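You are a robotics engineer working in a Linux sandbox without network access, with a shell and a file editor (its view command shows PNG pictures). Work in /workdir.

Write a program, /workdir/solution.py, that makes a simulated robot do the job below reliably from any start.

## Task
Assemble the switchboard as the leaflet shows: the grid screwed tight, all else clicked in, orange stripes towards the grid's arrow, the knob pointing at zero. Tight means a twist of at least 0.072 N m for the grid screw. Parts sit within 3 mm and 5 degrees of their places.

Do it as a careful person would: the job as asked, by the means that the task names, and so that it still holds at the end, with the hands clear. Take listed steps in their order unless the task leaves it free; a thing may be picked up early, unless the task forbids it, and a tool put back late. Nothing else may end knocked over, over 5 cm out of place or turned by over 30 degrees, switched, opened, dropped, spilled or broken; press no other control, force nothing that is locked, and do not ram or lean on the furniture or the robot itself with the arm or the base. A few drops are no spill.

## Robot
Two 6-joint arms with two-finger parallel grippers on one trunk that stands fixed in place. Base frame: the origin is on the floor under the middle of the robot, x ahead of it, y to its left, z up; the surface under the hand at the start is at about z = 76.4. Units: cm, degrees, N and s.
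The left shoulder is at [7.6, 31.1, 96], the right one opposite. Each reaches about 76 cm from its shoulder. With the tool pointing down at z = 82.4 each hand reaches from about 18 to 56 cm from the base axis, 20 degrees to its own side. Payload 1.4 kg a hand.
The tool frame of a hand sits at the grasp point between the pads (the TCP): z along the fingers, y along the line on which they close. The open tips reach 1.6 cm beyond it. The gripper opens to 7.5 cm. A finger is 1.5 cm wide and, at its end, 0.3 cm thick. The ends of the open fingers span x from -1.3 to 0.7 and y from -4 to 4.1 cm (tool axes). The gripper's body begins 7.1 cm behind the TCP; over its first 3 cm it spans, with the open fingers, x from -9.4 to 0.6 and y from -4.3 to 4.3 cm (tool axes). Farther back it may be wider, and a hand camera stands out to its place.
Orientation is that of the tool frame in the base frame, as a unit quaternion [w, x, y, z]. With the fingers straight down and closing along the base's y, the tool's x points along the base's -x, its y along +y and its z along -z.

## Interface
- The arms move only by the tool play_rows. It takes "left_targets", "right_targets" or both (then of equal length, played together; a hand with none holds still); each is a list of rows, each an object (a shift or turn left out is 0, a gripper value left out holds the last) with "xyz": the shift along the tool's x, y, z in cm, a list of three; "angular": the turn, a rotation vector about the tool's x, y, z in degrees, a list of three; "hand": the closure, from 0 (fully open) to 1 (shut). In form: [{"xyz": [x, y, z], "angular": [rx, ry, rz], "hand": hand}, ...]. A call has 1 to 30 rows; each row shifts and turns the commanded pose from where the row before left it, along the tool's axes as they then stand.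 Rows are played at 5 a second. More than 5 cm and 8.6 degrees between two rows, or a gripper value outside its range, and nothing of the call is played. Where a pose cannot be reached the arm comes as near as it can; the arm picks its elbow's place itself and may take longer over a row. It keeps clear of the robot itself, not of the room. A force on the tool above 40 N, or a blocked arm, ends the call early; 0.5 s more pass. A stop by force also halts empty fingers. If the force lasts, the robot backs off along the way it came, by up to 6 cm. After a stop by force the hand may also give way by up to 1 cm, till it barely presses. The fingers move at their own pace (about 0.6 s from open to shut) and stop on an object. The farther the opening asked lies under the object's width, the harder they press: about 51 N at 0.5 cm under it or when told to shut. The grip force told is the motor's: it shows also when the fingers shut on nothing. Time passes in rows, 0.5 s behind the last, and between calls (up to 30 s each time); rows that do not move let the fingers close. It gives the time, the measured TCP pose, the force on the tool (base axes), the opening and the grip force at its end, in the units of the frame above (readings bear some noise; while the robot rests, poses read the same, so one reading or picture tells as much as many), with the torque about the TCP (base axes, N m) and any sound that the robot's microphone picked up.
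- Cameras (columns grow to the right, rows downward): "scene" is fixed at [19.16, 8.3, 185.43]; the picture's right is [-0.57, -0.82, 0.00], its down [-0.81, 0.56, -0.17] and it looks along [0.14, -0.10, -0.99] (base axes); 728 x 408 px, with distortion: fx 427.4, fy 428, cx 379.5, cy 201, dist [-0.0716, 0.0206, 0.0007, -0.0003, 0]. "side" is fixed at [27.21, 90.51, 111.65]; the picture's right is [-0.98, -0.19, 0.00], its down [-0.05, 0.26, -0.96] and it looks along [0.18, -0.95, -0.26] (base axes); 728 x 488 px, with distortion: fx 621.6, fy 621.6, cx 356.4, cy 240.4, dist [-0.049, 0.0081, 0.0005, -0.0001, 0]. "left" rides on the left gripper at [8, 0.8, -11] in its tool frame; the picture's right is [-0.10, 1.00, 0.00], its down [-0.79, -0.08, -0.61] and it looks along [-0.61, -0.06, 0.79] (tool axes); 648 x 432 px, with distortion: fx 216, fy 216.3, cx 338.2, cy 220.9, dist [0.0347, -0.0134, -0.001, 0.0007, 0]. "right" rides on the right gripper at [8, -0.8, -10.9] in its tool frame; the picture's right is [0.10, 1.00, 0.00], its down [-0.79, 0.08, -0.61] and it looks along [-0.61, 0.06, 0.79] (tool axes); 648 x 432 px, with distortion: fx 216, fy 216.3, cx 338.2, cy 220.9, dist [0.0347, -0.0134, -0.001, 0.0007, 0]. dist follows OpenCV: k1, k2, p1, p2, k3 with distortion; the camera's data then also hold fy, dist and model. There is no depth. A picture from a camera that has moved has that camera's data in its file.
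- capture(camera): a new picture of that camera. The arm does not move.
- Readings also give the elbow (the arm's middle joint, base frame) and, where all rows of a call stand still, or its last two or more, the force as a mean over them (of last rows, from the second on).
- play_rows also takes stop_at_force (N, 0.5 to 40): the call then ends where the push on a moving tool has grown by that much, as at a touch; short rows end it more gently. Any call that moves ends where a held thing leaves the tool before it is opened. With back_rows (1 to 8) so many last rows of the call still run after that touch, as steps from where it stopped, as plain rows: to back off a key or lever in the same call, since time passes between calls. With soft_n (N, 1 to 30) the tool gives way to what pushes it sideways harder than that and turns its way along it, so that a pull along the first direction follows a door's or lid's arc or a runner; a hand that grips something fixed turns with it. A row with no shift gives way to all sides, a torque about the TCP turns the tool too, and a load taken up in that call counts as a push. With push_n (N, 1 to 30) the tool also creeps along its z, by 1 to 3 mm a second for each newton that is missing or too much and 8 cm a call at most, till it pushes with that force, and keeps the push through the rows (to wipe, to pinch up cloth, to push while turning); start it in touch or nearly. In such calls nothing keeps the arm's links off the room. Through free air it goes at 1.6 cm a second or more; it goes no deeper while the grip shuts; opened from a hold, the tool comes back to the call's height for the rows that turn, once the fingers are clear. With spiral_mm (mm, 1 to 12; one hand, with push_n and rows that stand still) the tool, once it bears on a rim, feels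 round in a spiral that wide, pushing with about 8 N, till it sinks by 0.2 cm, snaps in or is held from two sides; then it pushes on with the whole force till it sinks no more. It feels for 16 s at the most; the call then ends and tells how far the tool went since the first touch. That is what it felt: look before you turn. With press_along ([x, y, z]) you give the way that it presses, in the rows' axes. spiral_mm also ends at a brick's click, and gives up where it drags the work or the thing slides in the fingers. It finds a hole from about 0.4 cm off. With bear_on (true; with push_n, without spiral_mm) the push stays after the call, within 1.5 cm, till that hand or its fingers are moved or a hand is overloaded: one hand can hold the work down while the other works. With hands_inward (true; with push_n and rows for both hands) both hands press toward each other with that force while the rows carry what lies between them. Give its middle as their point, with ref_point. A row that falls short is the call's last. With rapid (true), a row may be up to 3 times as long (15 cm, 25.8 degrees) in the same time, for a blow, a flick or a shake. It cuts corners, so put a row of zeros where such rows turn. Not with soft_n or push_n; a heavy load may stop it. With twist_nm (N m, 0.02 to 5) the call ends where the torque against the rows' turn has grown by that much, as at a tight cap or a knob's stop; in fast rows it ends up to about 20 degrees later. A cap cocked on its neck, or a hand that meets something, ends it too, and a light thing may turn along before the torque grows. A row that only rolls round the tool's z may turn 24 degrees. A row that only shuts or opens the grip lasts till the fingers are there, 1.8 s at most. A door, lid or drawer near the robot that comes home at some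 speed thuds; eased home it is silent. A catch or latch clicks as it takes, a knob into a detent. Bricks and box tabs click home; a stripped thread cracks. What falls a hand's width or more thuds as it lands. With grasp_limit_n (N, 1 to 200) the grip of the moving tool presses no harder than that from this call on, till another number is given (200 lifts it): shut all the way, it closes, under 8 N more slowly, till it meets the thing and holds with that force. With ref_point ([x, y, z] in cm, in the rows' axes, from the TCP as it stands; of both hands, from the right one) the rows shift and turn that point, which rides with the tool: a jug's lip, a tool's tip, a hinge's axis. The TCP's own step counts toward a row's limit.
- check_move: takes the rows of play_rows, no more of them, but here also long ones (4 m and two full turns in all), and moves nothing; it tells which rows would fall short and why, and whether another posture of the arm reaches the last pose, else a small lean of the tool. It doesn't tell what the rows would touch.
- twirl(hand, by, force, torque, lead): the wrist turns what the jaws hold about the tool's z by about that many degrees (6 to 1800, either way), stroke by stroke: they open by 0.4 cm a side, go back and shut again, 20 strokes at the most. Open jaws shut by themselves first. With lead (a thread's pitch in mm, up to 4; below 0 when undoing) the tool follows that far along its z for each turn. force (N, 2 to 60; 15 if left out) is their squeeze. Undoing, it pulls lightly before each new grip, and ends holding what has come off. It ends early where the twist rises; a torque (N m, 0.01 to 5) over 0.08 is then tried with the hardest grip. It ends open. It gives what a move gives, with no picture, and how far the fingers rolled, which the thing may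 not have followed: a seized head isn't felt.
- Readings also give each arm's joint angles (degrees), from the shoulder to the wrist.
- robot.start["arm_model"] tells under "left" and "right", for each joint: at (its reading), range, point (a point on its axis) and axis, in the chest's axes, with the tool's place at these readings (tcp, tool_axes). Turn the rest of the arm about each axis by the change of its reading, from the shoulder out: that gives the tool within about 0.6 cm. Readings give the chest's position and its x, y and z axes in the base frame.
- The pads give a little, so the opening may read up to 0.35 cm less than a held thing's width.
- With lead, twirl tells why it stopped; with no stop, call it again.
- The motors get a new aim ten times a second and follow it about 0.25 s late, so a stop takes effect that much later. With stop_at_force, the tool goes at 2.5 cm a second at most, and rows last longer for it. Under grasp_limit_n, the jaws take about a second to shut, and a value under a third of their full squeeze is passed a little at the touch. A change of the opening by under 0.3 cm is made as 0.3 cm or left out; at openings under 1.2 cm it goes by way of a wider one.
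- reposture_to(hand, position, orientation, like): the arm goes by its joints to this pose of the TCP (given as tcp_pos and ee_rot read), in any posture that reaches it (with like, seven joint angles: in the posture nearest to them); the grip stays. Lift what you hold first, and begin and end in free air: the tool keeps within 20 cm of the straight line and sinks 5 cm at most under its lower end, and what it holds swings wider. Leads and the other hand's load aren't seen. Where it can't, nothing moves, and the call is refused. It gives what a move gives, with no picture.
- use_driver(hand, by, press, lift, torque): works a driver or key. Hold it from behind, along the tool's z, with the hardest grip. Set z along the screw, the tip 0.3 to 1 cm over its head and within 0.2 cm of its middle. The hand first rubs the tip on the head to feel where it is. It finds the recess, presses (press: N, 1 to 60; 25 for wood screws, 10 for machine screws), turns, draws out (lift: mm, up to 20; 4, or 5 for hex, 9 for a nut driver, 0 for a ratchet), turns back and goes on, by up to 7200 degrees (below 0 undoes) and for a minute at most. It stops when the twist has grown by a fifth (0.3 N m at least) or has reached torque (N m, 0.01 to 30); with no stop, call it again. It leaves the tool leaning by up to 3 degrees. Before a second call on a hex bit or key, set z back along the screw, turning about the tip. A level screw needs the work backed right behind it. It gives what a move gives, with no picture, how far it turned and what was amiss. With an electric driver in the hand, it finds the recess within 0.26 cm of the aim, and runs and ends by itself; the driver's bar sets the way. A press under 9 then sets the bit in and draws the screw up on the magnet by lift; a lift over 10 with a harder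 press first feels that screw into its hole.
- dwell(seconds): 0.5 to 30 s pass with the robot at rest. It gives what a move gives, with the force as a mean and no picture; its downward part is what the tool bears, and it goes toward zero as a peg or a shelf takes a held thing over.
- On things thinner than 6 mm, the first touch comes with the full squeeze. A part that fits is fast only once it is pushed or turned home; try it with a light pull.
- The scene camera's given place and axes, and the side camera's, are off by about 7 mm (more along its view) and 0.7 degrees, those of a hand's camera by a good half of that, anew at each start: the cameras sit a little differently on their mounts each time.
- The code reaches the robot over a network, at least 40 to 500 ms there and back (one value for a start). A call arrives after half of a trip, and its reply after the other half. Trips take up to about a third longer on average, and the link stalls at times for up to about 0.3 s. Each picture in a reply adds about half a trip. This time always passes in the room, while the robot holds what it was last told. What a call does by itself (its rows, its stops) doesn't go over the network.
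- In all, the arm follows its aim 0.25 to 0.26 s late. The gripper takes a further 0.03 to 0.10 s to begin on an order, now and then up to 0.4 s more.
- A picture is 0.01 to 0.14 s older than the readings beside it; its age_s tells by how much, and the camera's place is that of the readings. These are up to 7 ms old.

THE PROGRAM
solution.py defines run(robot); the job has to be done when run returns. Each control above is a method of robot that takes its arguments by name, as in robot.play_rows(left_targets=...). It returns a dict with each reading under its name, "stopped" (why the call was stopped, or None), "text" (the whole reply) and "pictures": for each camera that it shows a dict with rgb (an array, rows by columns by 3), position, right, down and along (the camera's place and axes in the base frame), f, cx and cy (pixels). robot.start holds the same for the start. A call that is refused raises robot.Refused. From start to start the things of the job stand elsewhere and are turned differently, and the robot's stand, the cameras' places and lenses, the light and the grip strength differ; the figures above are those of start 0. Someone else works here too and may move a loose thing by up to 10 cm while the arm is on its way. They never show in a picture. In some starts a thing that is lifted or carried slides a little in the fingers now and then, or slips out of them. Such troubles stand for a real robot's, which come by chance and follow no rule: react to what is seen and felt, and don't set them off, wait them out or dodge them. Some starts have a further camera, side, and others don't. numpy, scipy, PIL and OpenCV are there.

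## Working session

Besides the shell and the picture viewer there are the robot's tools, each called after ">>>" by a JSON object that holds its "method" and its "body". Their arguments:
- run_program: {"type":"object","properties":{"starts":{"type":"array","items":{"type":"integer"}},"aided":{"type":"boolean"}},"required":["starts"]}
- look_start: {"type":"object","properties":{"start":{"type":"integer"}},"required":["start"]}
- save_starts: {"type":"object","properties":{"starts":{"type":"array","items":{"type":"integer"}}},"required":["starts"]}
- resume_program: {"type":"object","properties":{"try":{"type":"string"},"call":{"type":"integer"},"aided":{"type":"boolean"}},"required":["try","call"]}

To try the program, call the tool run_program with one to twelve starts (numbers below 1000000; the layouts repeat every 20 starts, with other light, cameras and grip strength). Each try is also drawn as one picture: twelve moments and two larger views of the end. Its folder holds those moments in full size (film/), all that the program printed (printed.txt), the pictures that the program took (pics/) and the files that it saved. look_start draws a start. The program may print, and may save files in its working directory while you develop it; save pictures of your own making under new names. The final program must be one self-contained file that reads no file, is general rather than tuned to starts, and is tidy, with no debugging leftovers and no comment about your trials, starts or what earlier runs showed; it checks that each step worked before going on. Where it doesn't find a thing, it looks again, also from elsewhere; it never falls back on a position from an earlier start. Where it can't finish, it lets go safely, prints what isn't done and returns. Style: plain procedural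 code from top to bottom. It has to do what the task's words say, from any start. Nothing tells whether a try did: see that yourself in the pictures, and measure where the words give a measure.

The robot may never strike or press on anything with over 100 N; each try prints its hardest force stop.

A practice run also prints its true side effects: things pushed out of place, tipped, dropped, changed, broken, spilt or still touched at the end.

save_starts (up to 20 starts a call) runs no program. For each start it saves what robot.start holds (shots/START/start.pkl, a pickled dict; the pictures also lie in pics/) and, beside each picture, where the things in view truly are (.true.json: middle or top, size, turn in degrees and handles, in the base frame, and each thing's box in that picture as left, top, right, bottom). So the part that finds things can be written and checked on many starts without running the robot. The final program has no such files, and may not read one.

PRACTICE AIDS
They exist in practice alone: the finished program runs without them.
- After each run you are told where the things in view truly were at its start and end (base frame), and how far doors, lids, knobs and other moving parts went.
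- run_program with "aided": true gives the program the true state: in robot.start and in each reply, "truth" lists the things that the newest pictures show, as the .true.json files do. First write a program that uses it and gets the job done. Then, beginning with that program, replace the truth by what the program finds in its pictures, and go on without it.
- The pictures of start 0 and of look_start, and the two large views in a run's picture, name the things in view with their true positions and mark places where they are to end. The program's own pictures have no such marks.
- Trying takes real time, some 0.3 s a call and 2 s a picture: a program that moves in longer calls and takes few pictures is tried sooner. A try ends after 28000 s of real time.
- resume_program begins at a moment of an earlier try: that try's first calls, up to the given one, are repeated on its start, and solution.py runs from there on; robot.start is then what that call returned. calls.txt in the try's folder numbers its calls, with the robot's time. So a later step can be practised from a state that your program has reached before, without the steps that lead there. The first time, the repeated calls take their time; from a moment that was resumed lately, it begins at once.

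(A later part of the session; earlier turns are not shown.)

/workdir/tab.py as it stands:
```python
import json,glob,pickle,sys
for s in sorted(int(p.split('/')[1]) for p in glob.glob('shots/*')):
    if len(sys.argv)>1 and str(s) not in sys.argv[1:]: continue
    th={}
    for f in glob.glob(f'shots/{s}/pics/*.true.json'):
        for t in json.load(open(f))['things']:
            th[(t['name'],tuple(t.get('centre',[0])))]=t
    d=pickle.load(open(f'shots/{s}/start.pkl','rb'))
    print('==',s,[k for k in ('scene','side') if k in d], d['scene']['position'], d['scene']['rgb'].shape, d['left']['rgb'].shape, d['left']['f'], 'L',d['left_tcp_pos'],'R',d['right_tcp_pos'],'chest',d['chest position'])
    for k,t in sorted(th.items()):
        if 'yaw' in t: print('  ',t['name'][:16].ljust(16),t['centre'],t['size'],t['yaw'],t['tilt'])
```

```bash
cd /workdir; sed -i "s/print('==',s,\[k for k in ('scene','side') if k in d\], d\['scene'\]\['position'\], d\['scene'\]\['rgb'\].shape, d\['left'\]\['rgb'\].shape, d\['left'\]\['f'\]/P=d['pictures']; print('==',s,list(P), P['scene']['position'], P['scene']['rgb'].shape, P['scene']['f'], P['left']['rgb'].shape, P['left']['f']/" tab.py; python3 tab.py 0 1 2 3 4 5 6 7
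```

```text
== 0 ['scene', 'right', 'left', 'side'] [ 19.16   8.3  185.43] (408, 728, 3) 427.4 (432, 648, 3) 216.0 L [25.7, 46.9, 99.43] R [26.61, -45.72, 99.52] chest [0.01, -0.0, 95.99]
   black fuse modul [38.6, -22.4, 78.5] [2.5, 4.6, 3.2] -3.0 90
   face plate       [58.5, -18.5, 78.7] [19.5, 16.3, 2.8] -90.0 0
   fan regulator mo [46.2, -22.0, 79.1] [5.1, 4.6, 3.7] -90.0 0
   grid screw       [63.5, -2.2, 78.1] [0.9, 0.9, 1.6] -90.0 0
   grid screw       [63.5, 2.2, 78.1] [0.9, 0.9, 1.6] -90.0 0
   module grid      [58.0, 31.5, 78.8] [17.8, 14.6, 1.4] -90.0 0
   red indicator mo [32.1, -28.2, 78.3] [2.5, 4.6, 3.1] 180.0 78
   regulator knob   [46.6, -14.4, 78.1] [2.7, 2.7, 1.6] -170.0 0
   rocker switch mo [43.0, 22.0, 79.0] [2.5, 4.6, 3.3] -90.0 0
   rocker switch mo [43.0, 27.8, 79.0] [2.5, 4.6, 3.3] -90.0 0
   rocker switch mo [43.0, 33.6, 79.0] [2.5, 4.6, 3.3] -90.0 0
   rocker switch mo [43.0, 39.4, 79.0] [2.5, 4.6, 3.3] -90.0 0
   surface box      [44.5, 7.0, 79.1] [18.7, 15.5, 3.6] -90.0 0
   three-pin module [28.7, -17.8, 77.8] [5.1, 4.6, 2.8] 57.0 0
== 1 ['scene', 'right', 'left', 'side'] [ 61.58 -20.03 214.54] (408, 728, 3) 534.8 (432, 648, 3) 216.0 L [31.01, 12.36, 99.51] R [26.19, -7.9, 99.54] chest [0.0, 0.0, 96.01]
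   black fuse modul [26.7, -20.5, 78.2] [2.5, 4.6, 3.2] -180.0 87
   cross screwdrive [52.5, 7.0, 78.8] [20.4, 3.4, 3.1] -90.0 1
   face plate       [53.5, -18.5, 78.7] [19.5, 16.3, 2.8] -90.0 0
   fan regulator mo [41.2, -22.0, 79.1] [5.1, 4.6, 3.7] -90.0 0
   grid screw       [58.5, -2.2, 78.1] [0.9, 0.9, 1.6] -90.0 0
   grid screw       [63.3, 3.8, 76.7] [0.9, 0.9, 1.6] 156.0 78
   module grid      [53.0, 31.5, 78.8] [17.8, 14.6, 1.4] -90.0 0
   red indicator mo [39.6, -28.4, 78.5] [2.5, 4.6, 3.1] -123.0 90
   regulator knob   [41.0, -10.5, 78.1] [2.7, 2.7, 1.6] -90.0 0
   rocker switch mo [38.0, 22.0, 79.0] [2.5, 4.6, 3.3] -90.0 0
   rocker switch mo [38.0, 27.8, 79.0] [2.5, 4.6, 3.3] -90.0 0
   rocker switch mo [38.0, 33.6, 79.0] [2.5, 4.6, 3.3] -90.0 0
   rocker switch mo [38.0, 39.4, 79.0] [2.5, 4.6, 3.3] -90.0 0
   surface box      [39.5, 7.0, 79.1] [18.7, 15.5, 3.6] -90.0 0
   switchboard kit  [45.0, 7.0, 77.2] [76.0, 34.0, 1.7] -90.0 0
   three-pin module [24.6, -12.2, 77.8] [5.1, 4.6, 2.8] 7.0 0
== 2 ['scene', 'right', 'left', 'side'] [ 20.43  12.33 186.35] (408, 728, 3) 451.1 (432, 648, 3) 216.0 L [30.42, 38.65, 99.32] R [29.64, -29.67, 99.51] chest [0.02, -0.01, 95.99]
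   black fuse modul [45.7, -42.1, 78.5] [2.5, 4.6, 3.2] 67.0 90
   cross screwdrive [57.0, -11.4, 78.8] [20.4, 3.4, 3.1] -88.0 1
   face plate       [58.5, -36.8, 78.7] [19.5, 16.3, 2.8] -89.0 0
   fan regulator mo [31.6, -46.0, 78.8] [5.1, 4.6, 3.7] 164.0 13
   grid screw       [63.1, -16.0, 78.1] [0.9, 0.9, 1.6] -89.0 0
   grid screw       [63.2, -20.4, 78.1] [0.9, 0.9, 1.6] -89.0 0
   module grid      [57.0, 13.2, 78.8] [17.8, 14.6, 1.4] -89.0 0
   red indicator mo [32.9, -29.2, 78.5] [2.5, 4.6, 3.1] 148.0 90
   regulator knob   [40.8, -28.3, 78.1] [2.7, 2.7, 1.6] 78.0 0
   rocker switch mo [41.8, 20.8, 79.0] [2.5, 4.6, 3.3] -89.0 0
   rocker switch mo [42.0, 15.0, 79.0] [2.5, 4.6, 3.3] -89.0 0
   rocker switch mo [42.1, 9.2, 79.0] [2.5, 4.6, 3.3] -89.0 0
   rocker switch mo [42.2, 3.4, 79.0] [2.5, 4.6, 3.3] -89.0 0
   surface box      [44.0, -11.6, 79.1] [18.7, 15.5, 3.6] -89.0 0
   switchboard kit  [49.5, -11.5, 77.2] [76.0, 34.0, 1.7] -89.0 0
   three-pin module [42.9, -35.2, 78.7] [5.1, 4.6, 2.8] -45.0 0
== 3 ['scene', 'right', 'left', 'side'] [102.32  22.33 151.81] (408, 728, 3) 524.8 (432, 648, 3) 216.0 L [25.4, 10.0, 101.65] R [30.91, -12.65, 99.53] chest [-0.01, 0.0, 96.0]
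   black fuse modul [31.3, -21.6, 78.5] [2.5, 4.6, 3.2] 144.0 90
   cross screwdrive [52.5, 1.9, 78.8] [20.4, 3.4, 3.1] -90.0 1
   face plate       [53.5, -23.5, 78.7] [19.5, 16.3, 2.8] -90.0 0
   fan regulator mo [39.5, -25.4, 79.1] [5.1, 4.6, 3.7] -95.0 0
   grid screw       [58.5, -2.8, 78.1] [0.9, 0.9, 1.6] -90.0 0
   grid screw       [62.7, -11.0, 77.2] [0.9, 0.9, 1.6] -62.0 180
   module grid      [53.0, 26.5, 78.8] [17.8, 14.6, 1.4] -90.0 0
   red indicator mo [26.5, -14.4, 78.2] [2.5, 4.6, 3.1] 180.0 82
   regulator knob   [39.8, -18.9, 78.1] [2.7, 2.7, 1.6] -14.0 0
   rocker switch mo [38.0, 17.0, 79.0] [2.5, 4.6, 3.3] -90.0 0
   rocker switch mo [38.0, 22.8, 79.0] [2.5, 4.6, 3.3] -90.0 0
   rocker switch mo [38.0, 28.6, 79.0] [2.5, 4.6, 3.3] -90.0 0
   rocker switch mo [38.0, 34.4, 79.0] [2.5, 4.6, 3.3] -90.0 0
   surface box      [39.5, 2.0, 79.1] [18.7, 15.5, 3.6] -90.0 0
   switchboard kit  [45.0, 2.0, 77.2] [76.0, 34.0, 1.7] -90.0 0
   three-pin module [32.6, -29.6, 78.7] [5.1, 4.6, 2.8] -84.0 0
== 4 ['scene', 'right', 'left', 'side'] [ 7.0000e-02 -8.4600e+00  1.8247e+02] (408, 728, 3) 402.4 (432, 648, 3) 216.0 L [28.64, 16.96, 99.54] R [30.75, -29.99, 99.65] chest [0.0, -0.02, 96.0]
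   black fuse modul [19.6, -15.1, 77.6] [2.5, 4.6, 3.2] -155.0 90
   cross screwdrive [47.8, 7.4, 78.8] [20.4, 3.4, 3.1] -89.0 1
   face plate       [49.1, -18.0, 78.7] [19.5, 16.3, 2.8] -90.0 0
   fan regulator mo [36.8, -21.6, 79.1] [5.1, 4.6, 3.7] -90.0 0
   grid screw       [53.9, -1.7, 78.1] [0.9, 0.9, 1.6] -90.0 0
   grid screw       [53.9, 2.7, 78.1] [0.9, 0.9, 1.6] -90.0 0
   module grid      [48.1, 32.0, 78.8] [17.8, 14.6, 1.4] -90.0 0
   red indicator mo [19.9, -7.5, 77.6] [2.5, 4.6, 3.1] 25.0 90
   regulator knob   [26.0, -15.6, 78.1] [2.7, 2.7, 1.6] 100.0 0
   rocker switch mo [33.1, 33.9, 79.0] [2.5, 4.6, 3.3] -90.0 0
   rocker switch mo [33.1, 39.7, 79.0] [2.5, 4.6, 3.3] -90.0 0
   rocker switch mo [33.2, 22.3, 79.0] [2.5, 4.6, 3.3] -90.0 0
   rocker switch mo [33.2, 28.1, 79.0] [2.5, 4.6, 3.3] -90.0 0
   surface box      [34.8, 7.4, 79.1] [18.7, 15.5, 3.6] -90.0 0
   switchboard kit  [40.3, 7.4, 77.2] [76.0, 34.0, 1.7] -90.0 0
   three-pin module [18.4, -24.4, 77.8] [5.1, 4.6, 2.8] 91.0 0
== 5 ['scene', 'right', 'left', 'side'] [ 14.87 -19.48 188.58] (408, 728, 3) 396.6 (432, 648, 3) 216.0 L [30.73, 30.03, 99.44] R [29.76, -25.91, 99.53] chest [-0.0, -0.0, 95.99]
   black fuse modul [26.1, -43.2, 77.6] [2.5, 4.6, 3.2] 167.0 90
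   cross screwdrive [52.5, -13.1, 78.8] [20.4, 3.4, 3.1] -90.0 1
   face plate       [53.5, -38.5, 78.7] [19.5, 16.3, 2.8] -90.0 0
   fan regulator mo [41.2, -42.0, 79.1] [5.1, 4.6, 3.7] -90.0 0
   grid screw       [58.5, -22.2, 78.1] [0.9, 0.9, 1.6] -90.0 0
   grid screw       [58.7, -14.8, 77.6] [0.9, 0.9, 1.6] -9.0 78
   module grid      [53.0, 11.5, 78.8] [17.8, 14.6, 1.4] -90.0 0
   red indicator mo [25.9, -28.3, 78.0] [2.5, 4.6, 3.1] 166.0 68
   regulator knob   [41.8, -27.3, 78.1] [2.7, 2.7, 1.6] 19.0 0
   rocker switch mo [38.0, 2.0, 79.0] [2.5, 4.6, 3.3] -90.0 0
   rocker switch mo [38.0, 7.8, 79.0] [2.5, 4.6, 3.3] -90.0 0
   rocker switch mo [38.0, 13.6, 79.0] [2.5, 4.6, 3.3] -90.0 0
   rocker switch mo [38.0, 19.4, 79.0] [2.5, 4.6, 3.3] -90.0 0
   surface box      [39.5, -13.0, 79.1] [18.7, 15.5, 3.6] -90.0 0
   switchboard kit  [45.0, -13.0, 77.2] [76.0, 34.0, 1.7] -90.0 0
   three-pin module [33.5, -42.0, 78.7] [5.1, 4.6, 2.8] -90.0 0
== 6 ['scene', 'right', 'left', 'side'] [ 45.74  15.35 220.93] (408, 728, 3) 488.9 (432, 648, 3) 216.0 L [29.32, 15.87, 102.4] R [25.12, -10.6, 102.18] chest [0.01, -0.01, 96.02]
   black fuse modul [24.0, -14.4, 77.6] [2.5, 4.6, 3.2] -113.0 90
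   cross screwdrive [52.5, 1.9, 78.8] [20.4, 3.4, 3.1] -90.0 1
   face plate       [53.5, -23.5, 78.7] [19.5, 16.3, 2.8] -90.0 0
   fan regulator mo [40.3, -29.1, 79.1] [5.1, 4.6, 3.7] 69.0 0
   grid screw       [62.8, -2.3, 76.7] [0.9, 0.9, 1.6] -117.0 78
   grid screw       [63.1, -5.7, 77.2] [0.9, 0.9, 1.6] -33.0 180
   module grid      [53.0, 26.5, 78.8] [17.8, 14.6, 1.4] -90.0 0
   red indicator mo [26.0, -27.2, 78.1] [2.5, 4.6, 3.1] 170.0 90
   regulator knob   [36.6, -12.5, 78.1] [2.7, 2.7, 1.6] 26.0 0
   rocker switch mo [38.0, 17.0, 79.0] [2.5, 4.6, 3.3] -90.0 0
   rocker switch mo [38.0, 22.8, 79.0] [2.5, 4.6, 3.3] -90.0 0
   rocker switch mo [38.0, 28.6, 79.0] [2.5, 4.6, 3.3] -90.0 0
   rocker switch mo [38.0, 34.4, 79.0] [2.5, 4.6, 3.3] -90.0 0
   surface box      [39.5, 2.0, 79.1] [18.7, 15.5, 3.6] -90.0 0
   switchboard kit  [45.0, 2.0, 77.2] [76.0, 34.0, 1.7] -90.0 0
   three-pin module [33.5, -27.0, 78.7] [5.1, 4.6, 2.8] -90.0 0
== 7 ['scene', 'right', 'left', 'side'] [ 56.3  -19.37 217.16] (408, 728, 3) 534.8 (432, 648, 3) 216.0 L [28.46, 17.22, 102.9] R [26.52, -6.8, 99.51] chest [0.01, 0.0, 96.0]
   black fuse modul [26.1, -8.4, 78.1] [2.5, 4.6, 3.2] -164.0 90
   cross screwdrive [52.5, 6.9, 78.8] [20.4, 3.4, 3.1] -90.0 1
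   face plate       [53.5, -18.5, 78.7] [19.5, 16.3, 2.8] -90.0 0
   fan regulator mo [35.7, -9.4, 79.1] [5.1, 4.6, 3.7] 154.0 0
   grid screw       [58.5, -2.2, 78.1] [0.9, 0.9, 1.6] -90.0 0
   grid screw       [58.5, 2.2, 78.1] [0.9, 0.9, 1.6] -90.0 0
   module grid      [53.0, 31.5, 78.8] [17.8, 14.6, 1.4] -90.0 0
   red indicator mo [25.9, -22.6, 78.1] [2.5, 4.6, 3.1] 180.0 87
   regulator knob   [31.1, -15.7, 78.1] [2.7, 2.7, 1.6] 168.0 0
   rocker switch mo [38.0, 22.0, 79.0] [2.5, 4.6, 3.3] -90.0 0
   rocker switch mo [38.0, 27.8, 79.0] [2.5, 4.6, 3.3] -90.0 0
   rocker switch mo [38.0, 33.6, 79.0] [2.5, 4.6, 3.3] -90.0 0
   rocker switch mo [38.0, 39.4, 79.0] [2.5, 4.6, 3.3] -90.0 0
   surface box      [39.5, 7.0, 79.1] [18.7, 15.5, 3.6] -90.0 0
   switchboard kit  [45.0, 7.0, 77.2] [76.0, 34.0, 1.7] -90.0 0
   three-pin module [40.7, -27.9, 78.7] [5.1, 4.6, 2.8] -64.0 0
```

```bash
cd /workdir; cat > tab2.py <<'E'
import json,glob,pickle,sys,numpy as np
for s in sorted(int(p.split('/')[1]) for p in glob.glob('shots/*')):
    if len(sys.argv)>1 and str(s) not in sys.argv[1:]: continue
    th={}
    for f in glob.glob(f'shots/{s}/pics/*.true.json'):
        for t in json.load(open(f))['things']:
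            th[(t['name'],tuple(t.get('centre',[0])))]=t
    d=pickle.load(open(f'shots/{s}/start.pkl','rb'))
    b=[t for k,t in th.items() if k[0]=='surface box'][0]
    out=f"{s:2d} {'side' if 'side' in d['pictures'] else '    '} box {b['centre']} {b['yaw']} |"
    for k,t in sorted(th.items()):
        if 'yaw' not in t or t['name'] in('surface box','switchboard kit'): continue
        a=np.radians(b['yaw']+90); dx,dy=np.array(t['centre'][:2])-b['centre'][:2]
        r=(dx*np.cos(a)+dy*np.sin(a), -dx*np.sin(a)+dy*np.cos(a))
        n=t['name']
        if n.startswith(('rocker','module grid','face','cross')) and t['tilt']<3 and abs(t['yaw']-b['yaw'])<3: continue
        if n=='grid screw' and t['tilt']==0: continue
        out+=f" {n.split()[1][:5] if n[0] in 'gb' or n.startswith('regul') else n[:5]}({t['centre'][0]:.0f},{t['centre'][1]:.0f},{t['centre'][2]};{t['yaw']:.0f},{t['tilt']})"
    print(out)
E
python3 tab2.py
```

```text
 0 side box [44.5, 7.0, 79.1] -90.0 | fuse(39,-22,78.5;-3,90) fan r(46,-22,79.1;-90,0) red i(32,-28,78.3;180,78) knob(47,-14,78.1;-170,0) three(29,-18,77.8;57,0)
 1 side box [39.5, 7.0, 79.1] -90.0 | fuse(27,-20,78.2;-180,87) fan r(41,-22,79.1;-90,0) screw(63,4,76.7;156,78) red i(40,-28,78.5;-123,90) knob(41,-10,78.1;-90,0) switc(45,7,77.2;-90,0) three(25,-12,77.8;7,0)
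 2 side box [44.0, -11.6, 79.1] -89.0 | fuse(46,-42,78.5;67,90) fan r(32,-46,78.8;164,13) red i(33,-29,78.5;148,90) knob(41,-28,78.1;78,0) switc(50,-12,77.2;-89,0) three(43,-35,78.7;-45,0)
 3 side box [39.5, 2.0, 79.1] -90.0 | fuse(31,-22,78.5;144,90) fan r(40,-25,79.1;-95,0) screw(63,-11,77.2;-62,180) red i(26,-14,78.2;180,82) knob(40,-19,78.1;-14,0) switc(45,2,77.2;-90,0) three(33,-30,78.7;-84,0)
 4 side box [34.8, 7.4, 79.1] -90.0 | fuse(20,-15,77.6;-155,90) fan r(37,-22,79.1;-90,0) red i(20,-8,77.6;25,90) knob(26,-16,78.1;100,0) switc(40,7,77.2;-90,0) three(18,-24,77.8;91,0)
 5 side box [39.5, -13.0, 79.1] -90.0 | fuse(26,-43,77.6;167,90) fan r(41,-42,79.1;-90,0) screw(59,-15,77.6;-9,78) red i(26,-28,78.0;166,68) knob(42,-27,78.1;19,0) switc(45,-13,77.2;-90,0) three(34,-42,78.7;-90,0)
 6 side box [39.5, 2.0, 79.1] -90.0 | fuse(24,-14,77.6;-113,90) fan r(40,-29,79.1;69,0) screw(63,-2,76.7;-117,78) screw(63,-6,77.2;-33,180) red i(26,-27,78.1;170,90) knob(37,-12,78.1;26,0) switc(45,2,77.2;-90,0) three(34,-27,78.7;-90,0)
 7 side box [39.5, 7.0, 79.1] -90.0 | fuse(26,-8,78.1;-164,90) fan r(36,-9,79.1;154,0) red i(26,-23,78.1;180,87) knob(31,-16,78.1;168,0) switc(45,7,77.2;-90,0) three(41,-28,78.7;-64,0)
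 8 side box [39.5, -13.0, 79.1] -90.0 | fuse(34,-44,78.5;-16,90) fan r(41,-42,79.1;-90,0) screw(63,-15,77.2;-21,180) screw(64,-22,77.1;79,113) red i(34,-34,78.5;139,90) knob(40,-33,78.1;34,0) switc(45,-13,77.2;-90,0) three(26,-40,78.3;-59,11)
 9 side box [44.5, 2.0, 79.1] -90.0 | fuse(31,-30,78.2;-180,87) fan r(46,-25,79.1;81,0) screw(67,-5,77.2;-45,30) red i(37,-24,78.5;84,90) knob(40,-14,78.1;-154,0) switc(50,2,77.2;-90,0) three(30,-20,77.8;-80,0)
10 side box [39.5, -13.0, 79.1] -90.0 | fuse(29,-35,78.5;-56,90) fan r(41,-46,79.1;-74,0) screw(62,-27,77.6;37,78) screw(64,-20,77.1;-1,108) red i(30,-27,78.5;171,90) knob(41,-30,78.1;-90,0) switc(45,-13,77.2;-90,0) three(33,-44,78.7;-104,0)
11 side box [34.5, 7.0, 79.1] -90.0 | fuse(33,-29,78.5;108,90) fan r(36,-22,79.1;-90,0) screw(56,1,77.6;121,78) red i(22,-28,78.2;180,71) knob(33,-12,78.1;-70,0) switc(40,7,77.2;-90,0) three(24,-15,78.7;-9,0)
12 side box [39.8, -4.6, 79.1] -90.0 | fuse(24,-39,77.6;-152,90) fan r(36,-26,79.1;134,0) screw(62,-6,77.7;161,77) red i(25,-26,77.6;77,90) knob(42,-25,78.1;25,0) switc(45,-5,77.2;-90,0) three(34,-36,78.7;40,0)
13 side box [44.5, 2.0, 79.1] -90.0 | fuse(35,-19,78.5;-11,90) fan r(41,-25,79.1;-94,0) red i(37,-12,78.5;130,90) knob(44,-18,78.1;-76,0) switc(50,2,77.2;-90,0) three(32,-30,78.4;-9,14)
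14 side box [39.5, 2.0, 79.1] -90.0 | fuse(43,-34,78.5;-7,90) fan r(23,-19,78.2;-109,0) red i(36,-34,78.5;-148,90) knob(34,-19,78.1;-140,0) switc(45,2,77.2;-90,0) three(32,-27,78.7;-90,0)
15 side box [49.5, -13.0, 79.1] -90.0 | fuse(50,-37,78.5;76,90) fan r(51,-45,79.1;78,0) screw(68,-26,77.6;-89,78) screw(72,-17,77.6;55,78) red i(39,-44,78.5;179,90) knob(51,-28,78.1;-115,0) switc(55,-13,77.2;-90,0) three(35,-33,77.8;2,0)
16 side box [33.0, -11.7, 79.1] -87.0 | fuse(31,-28,78.5;-1,90) fan r(36,-41,79.1;-87,0) screw(52,-24,77.6;-132,78) screw(56,-22,77.6;64,78) red i(21,-32,78.1;-158,92) knob(35,-34,78.1;3,0) switc(38,-11,77.2;-87,0) three(24,-43,78.7;54,0)
17 side box [37.8, -5.3, 79.1] -89.0 | fuse(24,-23,77.6;-87,90) fan r(39,-39,79.1;119,0) red i(31,-31,78.5;-159,90) knob(40,-23,78.1;-89,0) switc(43,-5,77.2;-89,0) three(30,-41,78.7;-155,0)
18 side box [34.5, -8.0, 79.1] -90.0 | fuse(34,-30,78.5;-90,90) fan r(29,-24,79.1;0,0) red i(24,-43,78.5;-179,90) knob(34,-22,78.1;78,0) switc(40,-8,77.2;-90,0) switc(69,-8,89.7;-90,0) three(21,-32,78.3;174,13)
19 side box [33.2, 7.7, 79.1] -88.0 | fuse(35,-18,78.5;40,90) fan r(35,-10,79.1;24,0) screw(56,4,77.2;74,180) screw(58,-2,76.7;-49,78) red i(19,-22,77.9;172,180) knob(26,-6,78.1;44,0) switc(39,8,77.2;-88,0) three(31,-28,78.7;-16,0)
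```

View /workdir/v/scene_b.png

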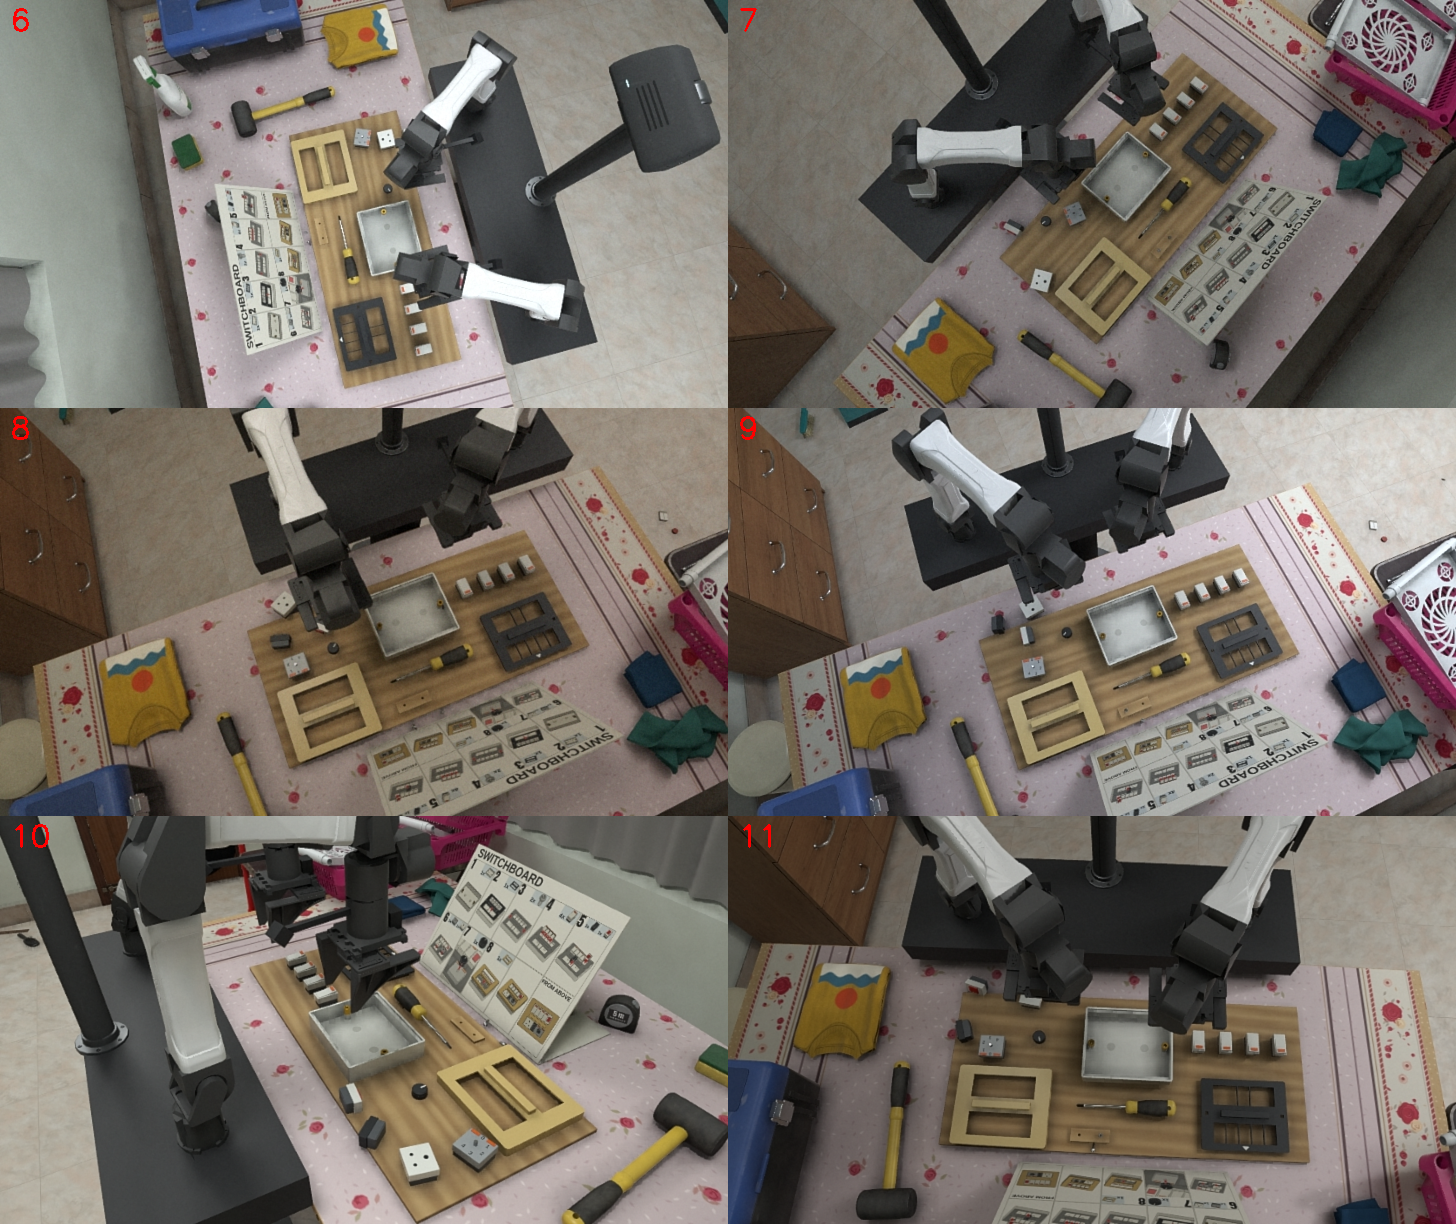

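View /workdir/v/scene_c.png

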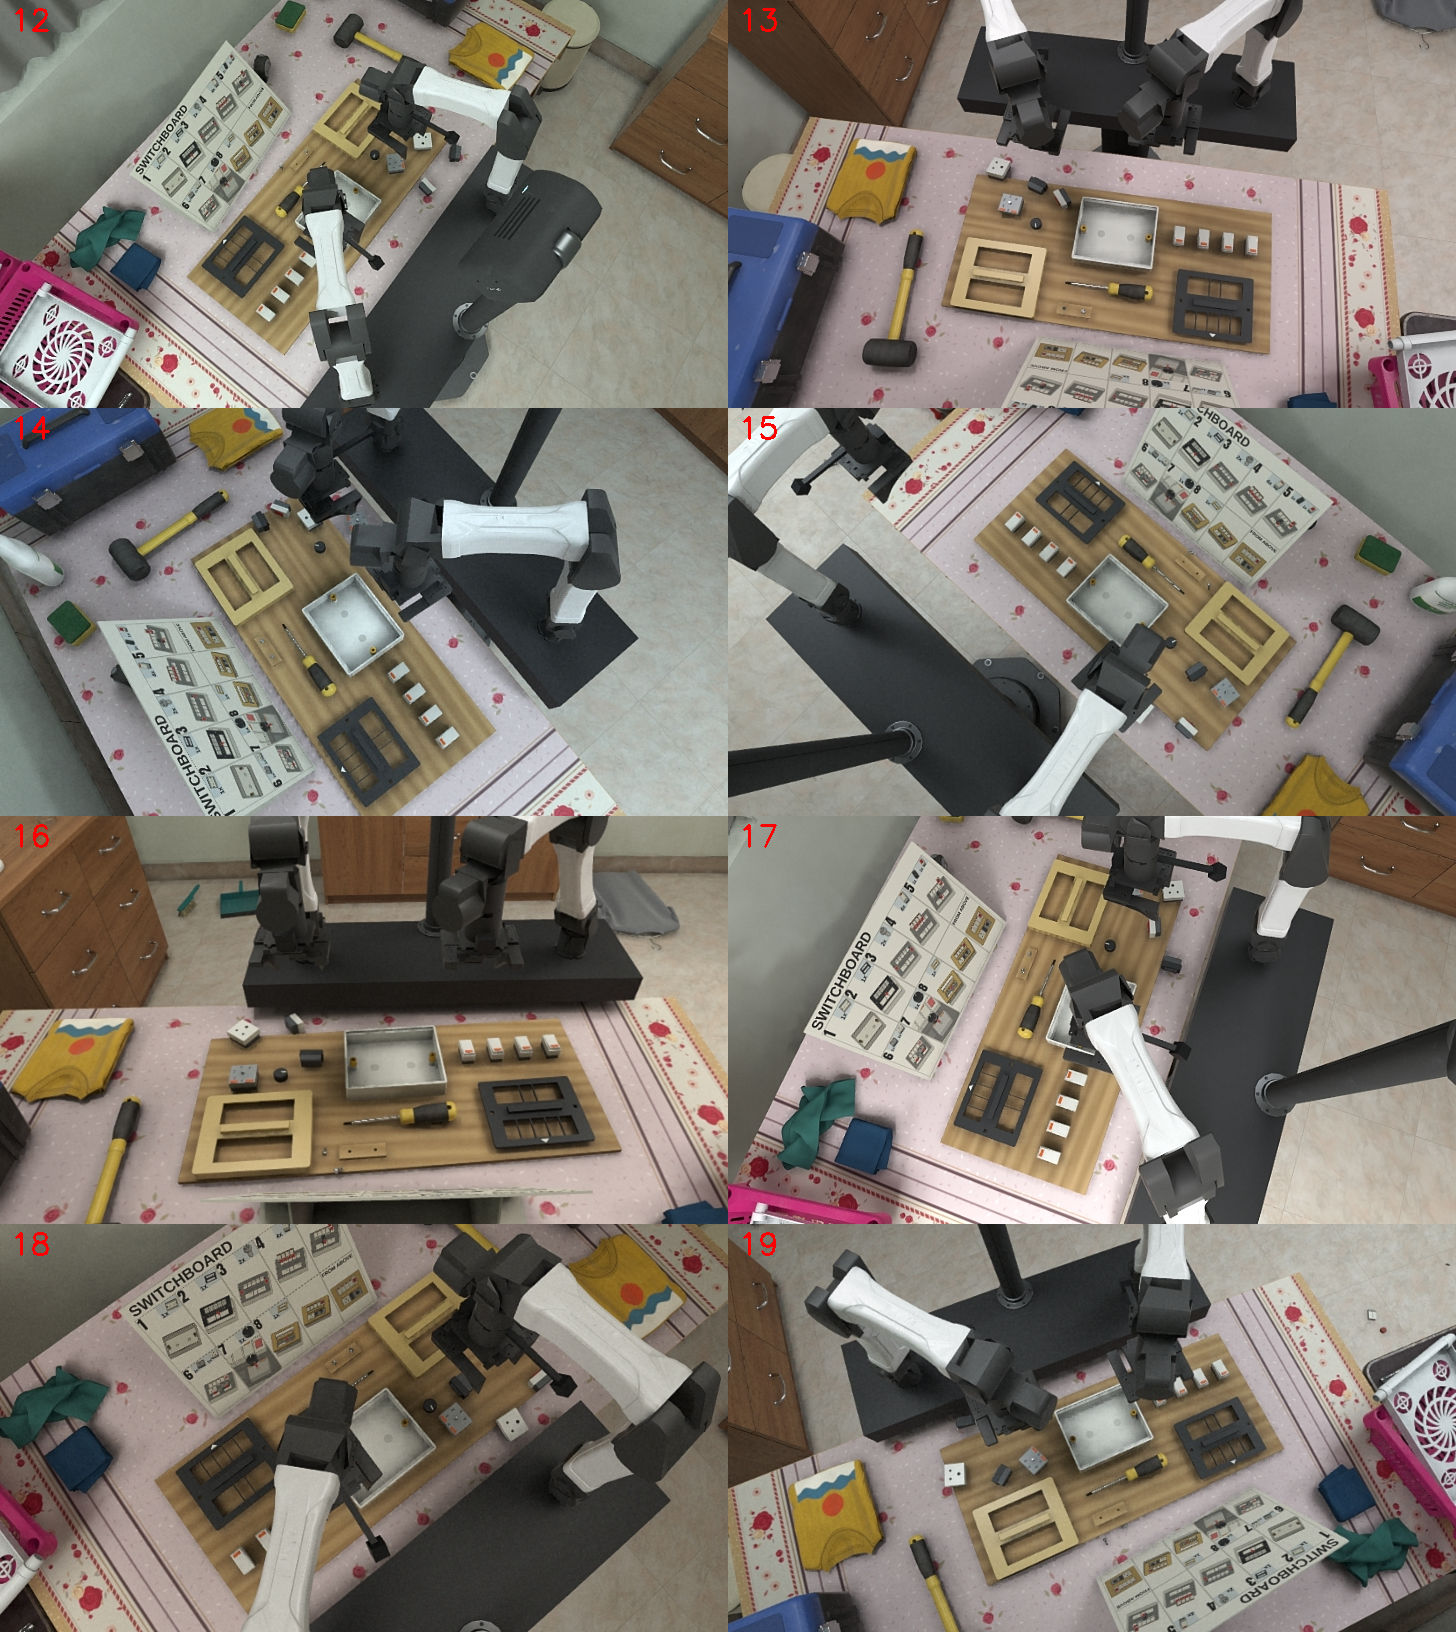

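```bash
cd /workdir; cat > solution.py <<'E'
import time, os, sys
import numpy as np
def run(robot):
    print(os.getcwd(), os.listdir('.'), sys.version, os.cpu_count())
    print([m for m in dir(robot) if not m.startswith('_')])
    print(robot.start.get('truth'))
    t=time.time()
    r=robot.play_rows(left_targets=[{"xyz":[-2,0,0]}]*5)
    print(time.time()-t, r['text'], list(r), list(r['pictures']))
    for i in range(2):
        t=time.time()
        r=robot.play_rows(left_targets=[{"xyz":[0,0,0]}]*2)
        print(time.time()-t, r['time'], r['left_tcp_pos'], r['left_ee_rot'], r['left_ft_force'])
    for i in range(6):
        r=robot.play_rows(left_targets=[{"xyz":[0,0.1,0]}])
        print(r['time'], r['left_tcp_pos'], r['left_ee_rot'], r['left_ft_force'])
    for i in range(6):
        r=robot.play_rows(left_targets=[{"xyz":[0,0,0.1]}])
        print(r['time'], r['left_tcp_pos'], r['left_ee_rot'], r['left_ft_force'])
    t=time.time()
    r=robot.capture(camera='left')
    print(time.time()-t, r['text'], list(r), list(r['pictures']), r.get('truth'))
    t=time.time()
    r=robot.check_move(left_targets=[{"xyz":[-30,0,15]}])
    print(time.time()-t, r)
    t=time.time()
    r=robot.dwell(seconds=20)
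    print(time.time()-t, r['text'])
    t=time.time()
    r=robot.play_rows(left_targets=[{"xyz":[0.1,0,0],"hand":1}]*30)
    print(time.time()-t, r['text'])
    r=robot.capture(camera='left')
    r=robot.capture(camera='side')
    open('hello.txt','w').write('x')
E
```

```text
(no output)
```

>>> {"method": "run_program", "body": {"starts": [0], "aided": true}}

```text
start 0: the program ran to its end; ended at 43 s after 21 calls; force stops 0; side effects: none; picture: runs/002_start0/film.png
truly, at the start (base frame, cm): surface box middle [44.5, 7.0, 79.1], turned -90.0 degrees; module grid middle [58.0, 31.5, 78.8], turned -90.0 degrees; grid screw middle [63.5, 2.2, 78.1], turned -90.0 degrees; grid screw middle [63.5, -2.2, 78.1], turned -90.0 degrees; rocker switch module middle [43.0, 22.0, 79.0], turned -90.0 degrees; rocker switch module middle [43.0, 27.8, 79.0], turned -90.0 degrees; rocker switch module middle [43.0, 33.6, 79.0], turned -90.0 degrees; rocker switch module middle [43.0, 39.4, 79.0], turned -90.0 degrees; red indicator module middle [32.1, -28.2, 78.3], turned 180.0 degrees; black fuse module middle [38.6, -22.4, 78.5], turned -3.0 degrees; three-pin module middle [28.7, -17.8, 77.8], turned 57.0 degrees; fan regulator module middle [46.2, -22.0, 79.1], turned -90.0 degrees; regulator knob middle [46.6, -14.4, 78.1], turned -170.0 degrees; face plate middle [58.5, -18.5, 78.7], turned -90.0 degrees; yellow t-shirt middle [37.6, -57.8, 77.5], its own corners (two of the hem, then the upper outer ends) [[48.6, -55.0, 77.7], [48.5, -62.5, 77.2], [40.6, -64.4, 77.3], [40.6, -51.4, 77.5]], the middle of its top edge [48.8, -57.3, 77.3], 29% lying open; right tool box catch middle [63.8, -57.7, 89.6], turned to 0.0 degrees (shut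 0.0, open 100.0)
truly, at the end (base frame, cm): surface box middle [44.5, 7.0, 79.1], turned -90.0 degrees; module grid middle [58.0, 31.5, 78.8], turned -90.0 degrees; grid screw middle [63.5, 2.2, 78.1], turned -90.0 degrees; grid screw middle [63.5, -2.2, 78.1], turned -90.0 degrees; rocker switch module middle [43.0, 22.0, 79.0], turned -90.0 degrees; rocker switch module middle [43.0, 27.8, 79.0], turned -90.0 degrees; rocker switch module middle [43.0, 33.6, 79.0], turned -90.0 degrees; rocker switch module middle [43.0, 39.4, 79.0], turned -90.0 degrees; red indicator module middle [32.1, -28.2, 78.3], turned 180.0 degrees; black fuse module middle [38.6, -22.4, 78.5], turned -3.0 degrees; three-pin module middle [28.7, -17.8, 77.8], turned 57.0 degrees; fan regulator module middle [46.2, -22.0, 79.1], turned -90.0 degrees; regulator knob middle [46.6, -14.4, 78.1], turned -170.0 degrees; face plate middle [58.5, -18.5, 78.7], turned -90.0 degrees; yellow t-shirt middle [37.6, -57.8, 77.5], its own corners (two of the hem, then the upper outer ends) [[48.6, -55.0, 77.7], [48.5, -62.5, 77.2], [40.6, -64.4, 77.3], [40.6, -51.4, 77.5]], the middle of its top edge [48.8, -57.3, 77.3], 29% lying open; right tool box catch middle [63.8, -57.7, 89.6], turned to 0.0 degrees (shut 0.0, open 100.0)
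truly, parts that move: right tool box catch turns from 0 (shut) to 100 (open) degrees: 0 at the start, 0 to 0 on the way, 0 at the end
oot_top_z': [76.4, 79.2]}, {'name': 'fan regulator module', 'centre': [46.2, -22.0, 79.1], 'size': [5.1, 4.6, 3.7], 'yaw': -90.0, 'tilt': 0, 'foot_top_z': [77.3, 81.0]}, {'name': 'regulator knob', 'centre': [46.6, -14.4, 78.1], 'size': [2.7, 2.7, 1.6], 'yaw': -170.0, 'tilt': 0, 'foot_top_z': [77.3, 78.9]}, {'name': 'face plate', 'centre': [58.5, -18.5, 78.7], 'size': [19.5, 16.3, 2.8], 'yaw': -90.0, 'tilt': 0, 'foot_top_z': [77.3, 80.0]}, {'name': 'yellow t-shirt', 'centre': [37.6, -57.8, 77.5], 'corners': [[47.9, -67.5, 76.6], [47.6, -48.4, 78.3], [28.1, -49.0, 78.2], [27.9, -66.7, 76.9]], 'top_z': 79.7, 'own_corners': [[48.6, -55.0, 77.7], [48.5, -62.5, 77.2], [40.6, -64.4, 77.3], [40.6, -51.4, 77.5]], 'lies_open': 0.29, 'neck': [48.8, -57.3, 77.3]}, {'name': 'right tool box catch', 'centre': [63.8, -57.7, 89.6], 'handles': [[63.8, -57.0, 91.3]], 'moves': 'turns', 'axis': [-1.0, 0.0, 0.0], 'pivot': [63.8, -58.3, 86.6], 'now': 0.0, 'shut_open': [0.0, 100.0]}], 'pictures': {}}
23.31928515434265 time: 35.5
left_tcp_pos: [35.6, 47.48, 98.77]
left_ee_rot: [0.0, -0.002, 1.0, 0.002]
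left_ft_force: [0.8, 0.8, 0.6]
left_mean force: [0.39, 0.06, 0.13]
left_torque: [0.03, 0.03, 0.0]
left_width: 7.5
left_grip_force: 0.1
left_joint angles: [-27.1, 25.0, 0.0, 72.2, 82.7, 90.2, -26.9]
left_elbow: [17.72, 36.0, 119.88]
right_tcp_pos: [26.6, -45.73, 99.52]
right_ee_rot: [0.0, 0.002, 1.0, -0.005]
right_ft_force: [0.6, -0.1, -0.5]
right_mean force: [0.01, -0.02, -0.01]
right_torque: [0.03, 0.03, -0.03]
right_width: 7.5
right_grip_force: 0.0
right_joint angles: [-31.9, 4.8, 0.0, 96.1, 78.8, 90.5, -31.7]
right_elbow: [9.58, -32.22, 122.31]
chest position: [0.01, -0.0, 95.99]
chest axes: [[1.0, 0.0, 0.0], [0.0, 1.0, 0.0], [0.0, 0.0, 1.0]]
8.551702499389648 time: 42.2
left_tcp_pos: [32.61, 47.36, 98.73]
left_ee_rot: [-0.002, -0.004, 1.0, 0.001]
left_ft_force: [1.4, -0.2, 0.5]
left_torque: [-0.01, 0.02, 0.01]
left_width: 0.0
left_grip_force: 35.8
left_joint angles: [-29.2, 18.6, 0.0, 81.2, 80.3, 90.2, -28.7]
left_elbow: [15.09, 35.1, 121.01]
right_tcp_pos: [26.6, -45.73, 99.52]
right_ee_rot: [0.0, 0.002, 1.0, -0.005]
right_ft_force: [-0.7, 0.3, -0.7]
right_torque: [0.0, -0.01, 0.0]
right_width: 7.5
right_grip_force: 0.0
right_joint angles: [-31.9, 4.8, 0.0, 96.1, 78.8, 90.5, -31.7]
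right_elbow: [9.58, -32.22, 122.31]
left joints allow a turn about the tool's z of: [90.0, -150.0]
chest position: [0.01, -0.0, 95.99]
chest axes: [[1.0, 0.0, 0.0], [0.0, 1.0, 0.0], [0.0, 0.0, 1.0]]
```

>>> {"method": "look_start", "body": {"start": 6}}

```text
time: 0.0
left_tcp_pos: [29.32, 15.87, 102.4]
left_ee_rot: [-0.002, 0.002, 1.0, -0.002]
left_ft_force: [-0.2, 0.0, 0.1]
left_torque: [0.01, -0.02, 0.03]
left_width: 7.5
left_grip_force: 0.0
left_joint angles: [26.9, 9.3, 0.0, 84.5, 86.2, 89.8, 26.7]
left_elbow: [11.61, 27.21, 122.09]
right_tcp_pos: [25.12, -10.6, 102.18]
right_ee_rot: [-0.001, -0.001, 1.0, 0.003]
right_ft_force: [-0.6, 0.2, 0.5]
right_torque: [0.02, 0.02, 0.01]
right_width: 7.5
right_grip_force: 0.0
right_joint angles: [39.4, 7.8, 0.0, 86.7, 85.4, 89.7, 39.2]
right_elbow: [10.3, -26.49, 122.19]
chest position: [0.01, -0.01, 96.02]
chest axes: [[1.0, -0.0002, 0.0], [0.0002, 1.0, 0.0], [0.0, 0.0, 1.0]]
pictures: runs/003_start6/pics/000_scene.png, runs/003_start6/pics/000_right.png, runs/003_start6/pics/000_left.png, runs/003_start6/pics/000_side.png
```

```bash
cd /workdir; ls -R runs/002_start0; cut -c1-400 runs/002_start0/printed.txt | grep -v "^right_\|^chest" | head -90; cat runs/002_start0/calls.txt | cut -c1-150 | head -30
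```

```text
runs/002_start0:
calls.txt
film
film.png
hello.txt
pics
printed.txt
solution.py

runs/002_start0/film:
00_0s.png
01_0s.png
02_6s.png
03_6s.png
04_11s.png
05_11s.png
06_35s.png
07_35s.png
08_42s.png
09_42s.png
10_43s.png
11_43s.png

runs/002_start0/pics:
000_left.json
000_left.png
000_right.json
000_right.png
000_scene.json
000_scene.png
000_side.json
000_side.png
018_left.json
018_left.png
024_left.json
024_left.png
025_side.json
025_side.png
/workdir/runs/002_start0 ['.link', 'solution.py', 'printed.txt', 'pics'] 3.13.15 (main, Aug  5 2026, 12:25:43) [GCC 15.3.0] 2
['Refused', 'start']
[{'name': 'surface box', 'centre': [44.5, 7.0, 79.1], 'size': [18.7, 15.5, 3.6], 'yaw': -90.0, 'tilt': 0, 'foot_top_z': [77.3, 80.9]}, {'name': 'module grid', 'centre': [58.0, 31.5, 78.8], 'size': [17.8, 14.6, 1.4], 'yaw': -90.0, 'tilt': 0, 'foot_top_z': [78.1, 79.4]}, {'name': 'grid screw', 'centre': [63.5, 2.2, 78.1], 'size': [0.9, 0.9, 1.6], 'yaw': -90.0, 'tilt': 0, 'foot_top_z': [77.3, 78.9]},
2.5108470916748047 time: 1.6
left_tcp_pos: [35.97, 46.84, 99.35]
left_ee_rot: [0.002, 0.0, 1.0, 0.003]
left_ft_force: [-1.0, -0.8, -1.5]
left_torque: [-0.02, -0.03, -0.02]
left_width: 7.5
left_grip_force: 0.0
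left_joint angles: [-26.0, 24.9, 0.0, 71.0, 83.7, 90.2, -26.0]
left_elbow: [17.8, 35.7, 119.89]
left joints allow a turn about the tool's z of: [90.0, -150.0]
2.065185070037842 2.7 [36.0, 46.85, 99.36] [0.003, 0.001, 1.0, 0.003] [-1.6, 0.4, -0.1]
1.538895606994629 3.8 [36.0, 46.85, 99.36] [0.003, 0.001, 1.0, 0.003] [-1.2, -0.6, -0.8]
4.7 [35.92, 46.93, 99.45] [0.002, -0.001, 1.0, 0.003] [-0.3, 0.0, 0.1]
5.6 [35.84, 47.03, 99.43] [0.002, -0.002, 1.0, 0.003] [0.7, -0.2, -0.2]
6.4 [35.83, 47.1, 99.42] [0.002, -0.002, 1.0, 0.003] [0.0, -0.2, -0.2]
7.3 [35.64, 47.23, 99.35] [0.0, -0.002, 1.0, 0.002] [1.2, 0.4, -0.3]
8.2 [35.73, 47.28, 99.39] [0.001, -0.002, 1.0, 0.002] [1.0, 0.3, 0.0]
9.1 [35.73, 47.44, 99.38] [0.001, -0.002, 1.0, 0.002] [-2.1, -0.3, -1.1]
10.0 [35.67, 47.42, 99.26] [0.0, -0.002, 1.0, 0.002] [1.1, -0.2, 0.2]
10.9 [35.65, 47.37, 99.23] [-0.001, -0.002, 1.0, 0.002] [0.8, 0.2, 1.5]
11.8 [35.69, 47.4, 99.16] [0.0, -0.002, 1.0, 0.002] [0.1, -0.7, 0.1]
12.6 [35.6, 47.4, 99.0] [-0.001, -0.002, 1.0, 0.002] [0.7, 0.0, 1.2]
13.5 [35.64, 47.4, 98.88] [0.0, -0.002, 1.0, 0.002] [0.6, 0.3, 0.8]
14.4 [35.63, 47.48, 98.77] [0.0, -0.002, 1.0, 0.002] [1.0, -0.1, -0.1]
1.207249641418457 taken ['stopped', 'text', 'taken', 'truth', 'pictures'] ['left'] [{'name': 'surface box', 'centre': [44.5, 7.0, 79.1], 'size': [18.7, 15.5, 3.6], 'yaw': -90.0, 'tilt': 0, 'foot_top_z': [77.3, 80.9]}, {'name': 'module grid', 'centre': [58.0, 31.5, 78.8], 'size': [17.8, 14.6, 1.4], 'yaw': -90.0, 'tilt': 0, 'foot_top_z': [78.1, 79.4]}, {'name': 'grid screw', 'centre': [63.5, 2.2, 78
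0.4453885555267334 {'stopped': None, 'text': 'left hand would fall short: row 1 (row 1: joint 4 at its end (1 is at the shoulder); short by 22.3 cm and 0.0 degrees; no clear posture reaches the last pose from here)', 'left hand would fall short': 'row 1 (row 1: joint 4 at its end (1 is at the shoulder); short by 22.3 cm and 0.0 degrees; no clear posture reaches the last pose from here)', 'truth': 
23.31928515434265 time: 35.5
left_tcp_pos: [35.6, 47.48, 98.77]
left_ee_rot: [0.0, -0.002, 1.0, 0.002]
left_ft_force: [0.8, 0.8, 0.6]
left_mean force: [0.39, 0.06, 0.13]
left_torque: [0.03, 0.03, 0.0]
left_width: 7.5
left_grip_force: 0.1
left_joint angles: [-27.1, 25.0, 0.0, 72.2, 82.7, 90.2, -26.9]
left_elbow: [17.72, 36.0, 119.88]
8.551702499389648 time: 42.2
left_tcp_pos: [32.61, 47.36, 98.73]
left_ee_rot: [-0.002, -0.004, 1.0, 0.001]
left_ft_force: [1.4, -0.2, 0.5]
left_torque: [-0.01, 0.02, 0.01]
left_width: 0.0
left_grip_force: 35.8
left_joint angles: [-29.2, 18.6, 0.0, 81.2, 80.3, 90.2, -28.7]
left_elbow: [15.09, 35.1, 121.01]
left joints allow a turn about the tool's z of: [90.0, -150.0]
1 1.6 s play_rows
2 2.7 s play_rows
3 3.8 s play_rows
4 4.7 s play_rows
5 5.6 s play_rows
6 6.4 s play_rows
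7 7.3 s play_rows
8 8.2 s play_rows
9 9.1 s play_rows
10 10.0 s play_rows
11 10.9 s play_rows
12 11.8 s play_rows
13 12.6 s play_rows
14 13.5 s play_rows
15 14.4 s play_rows
16 14.6 s capture
17 14.8 s check_move
18 35.5 s dwell
19 42.2 s play_rows
20 42.4 s capture
21 42.6 s capture
```

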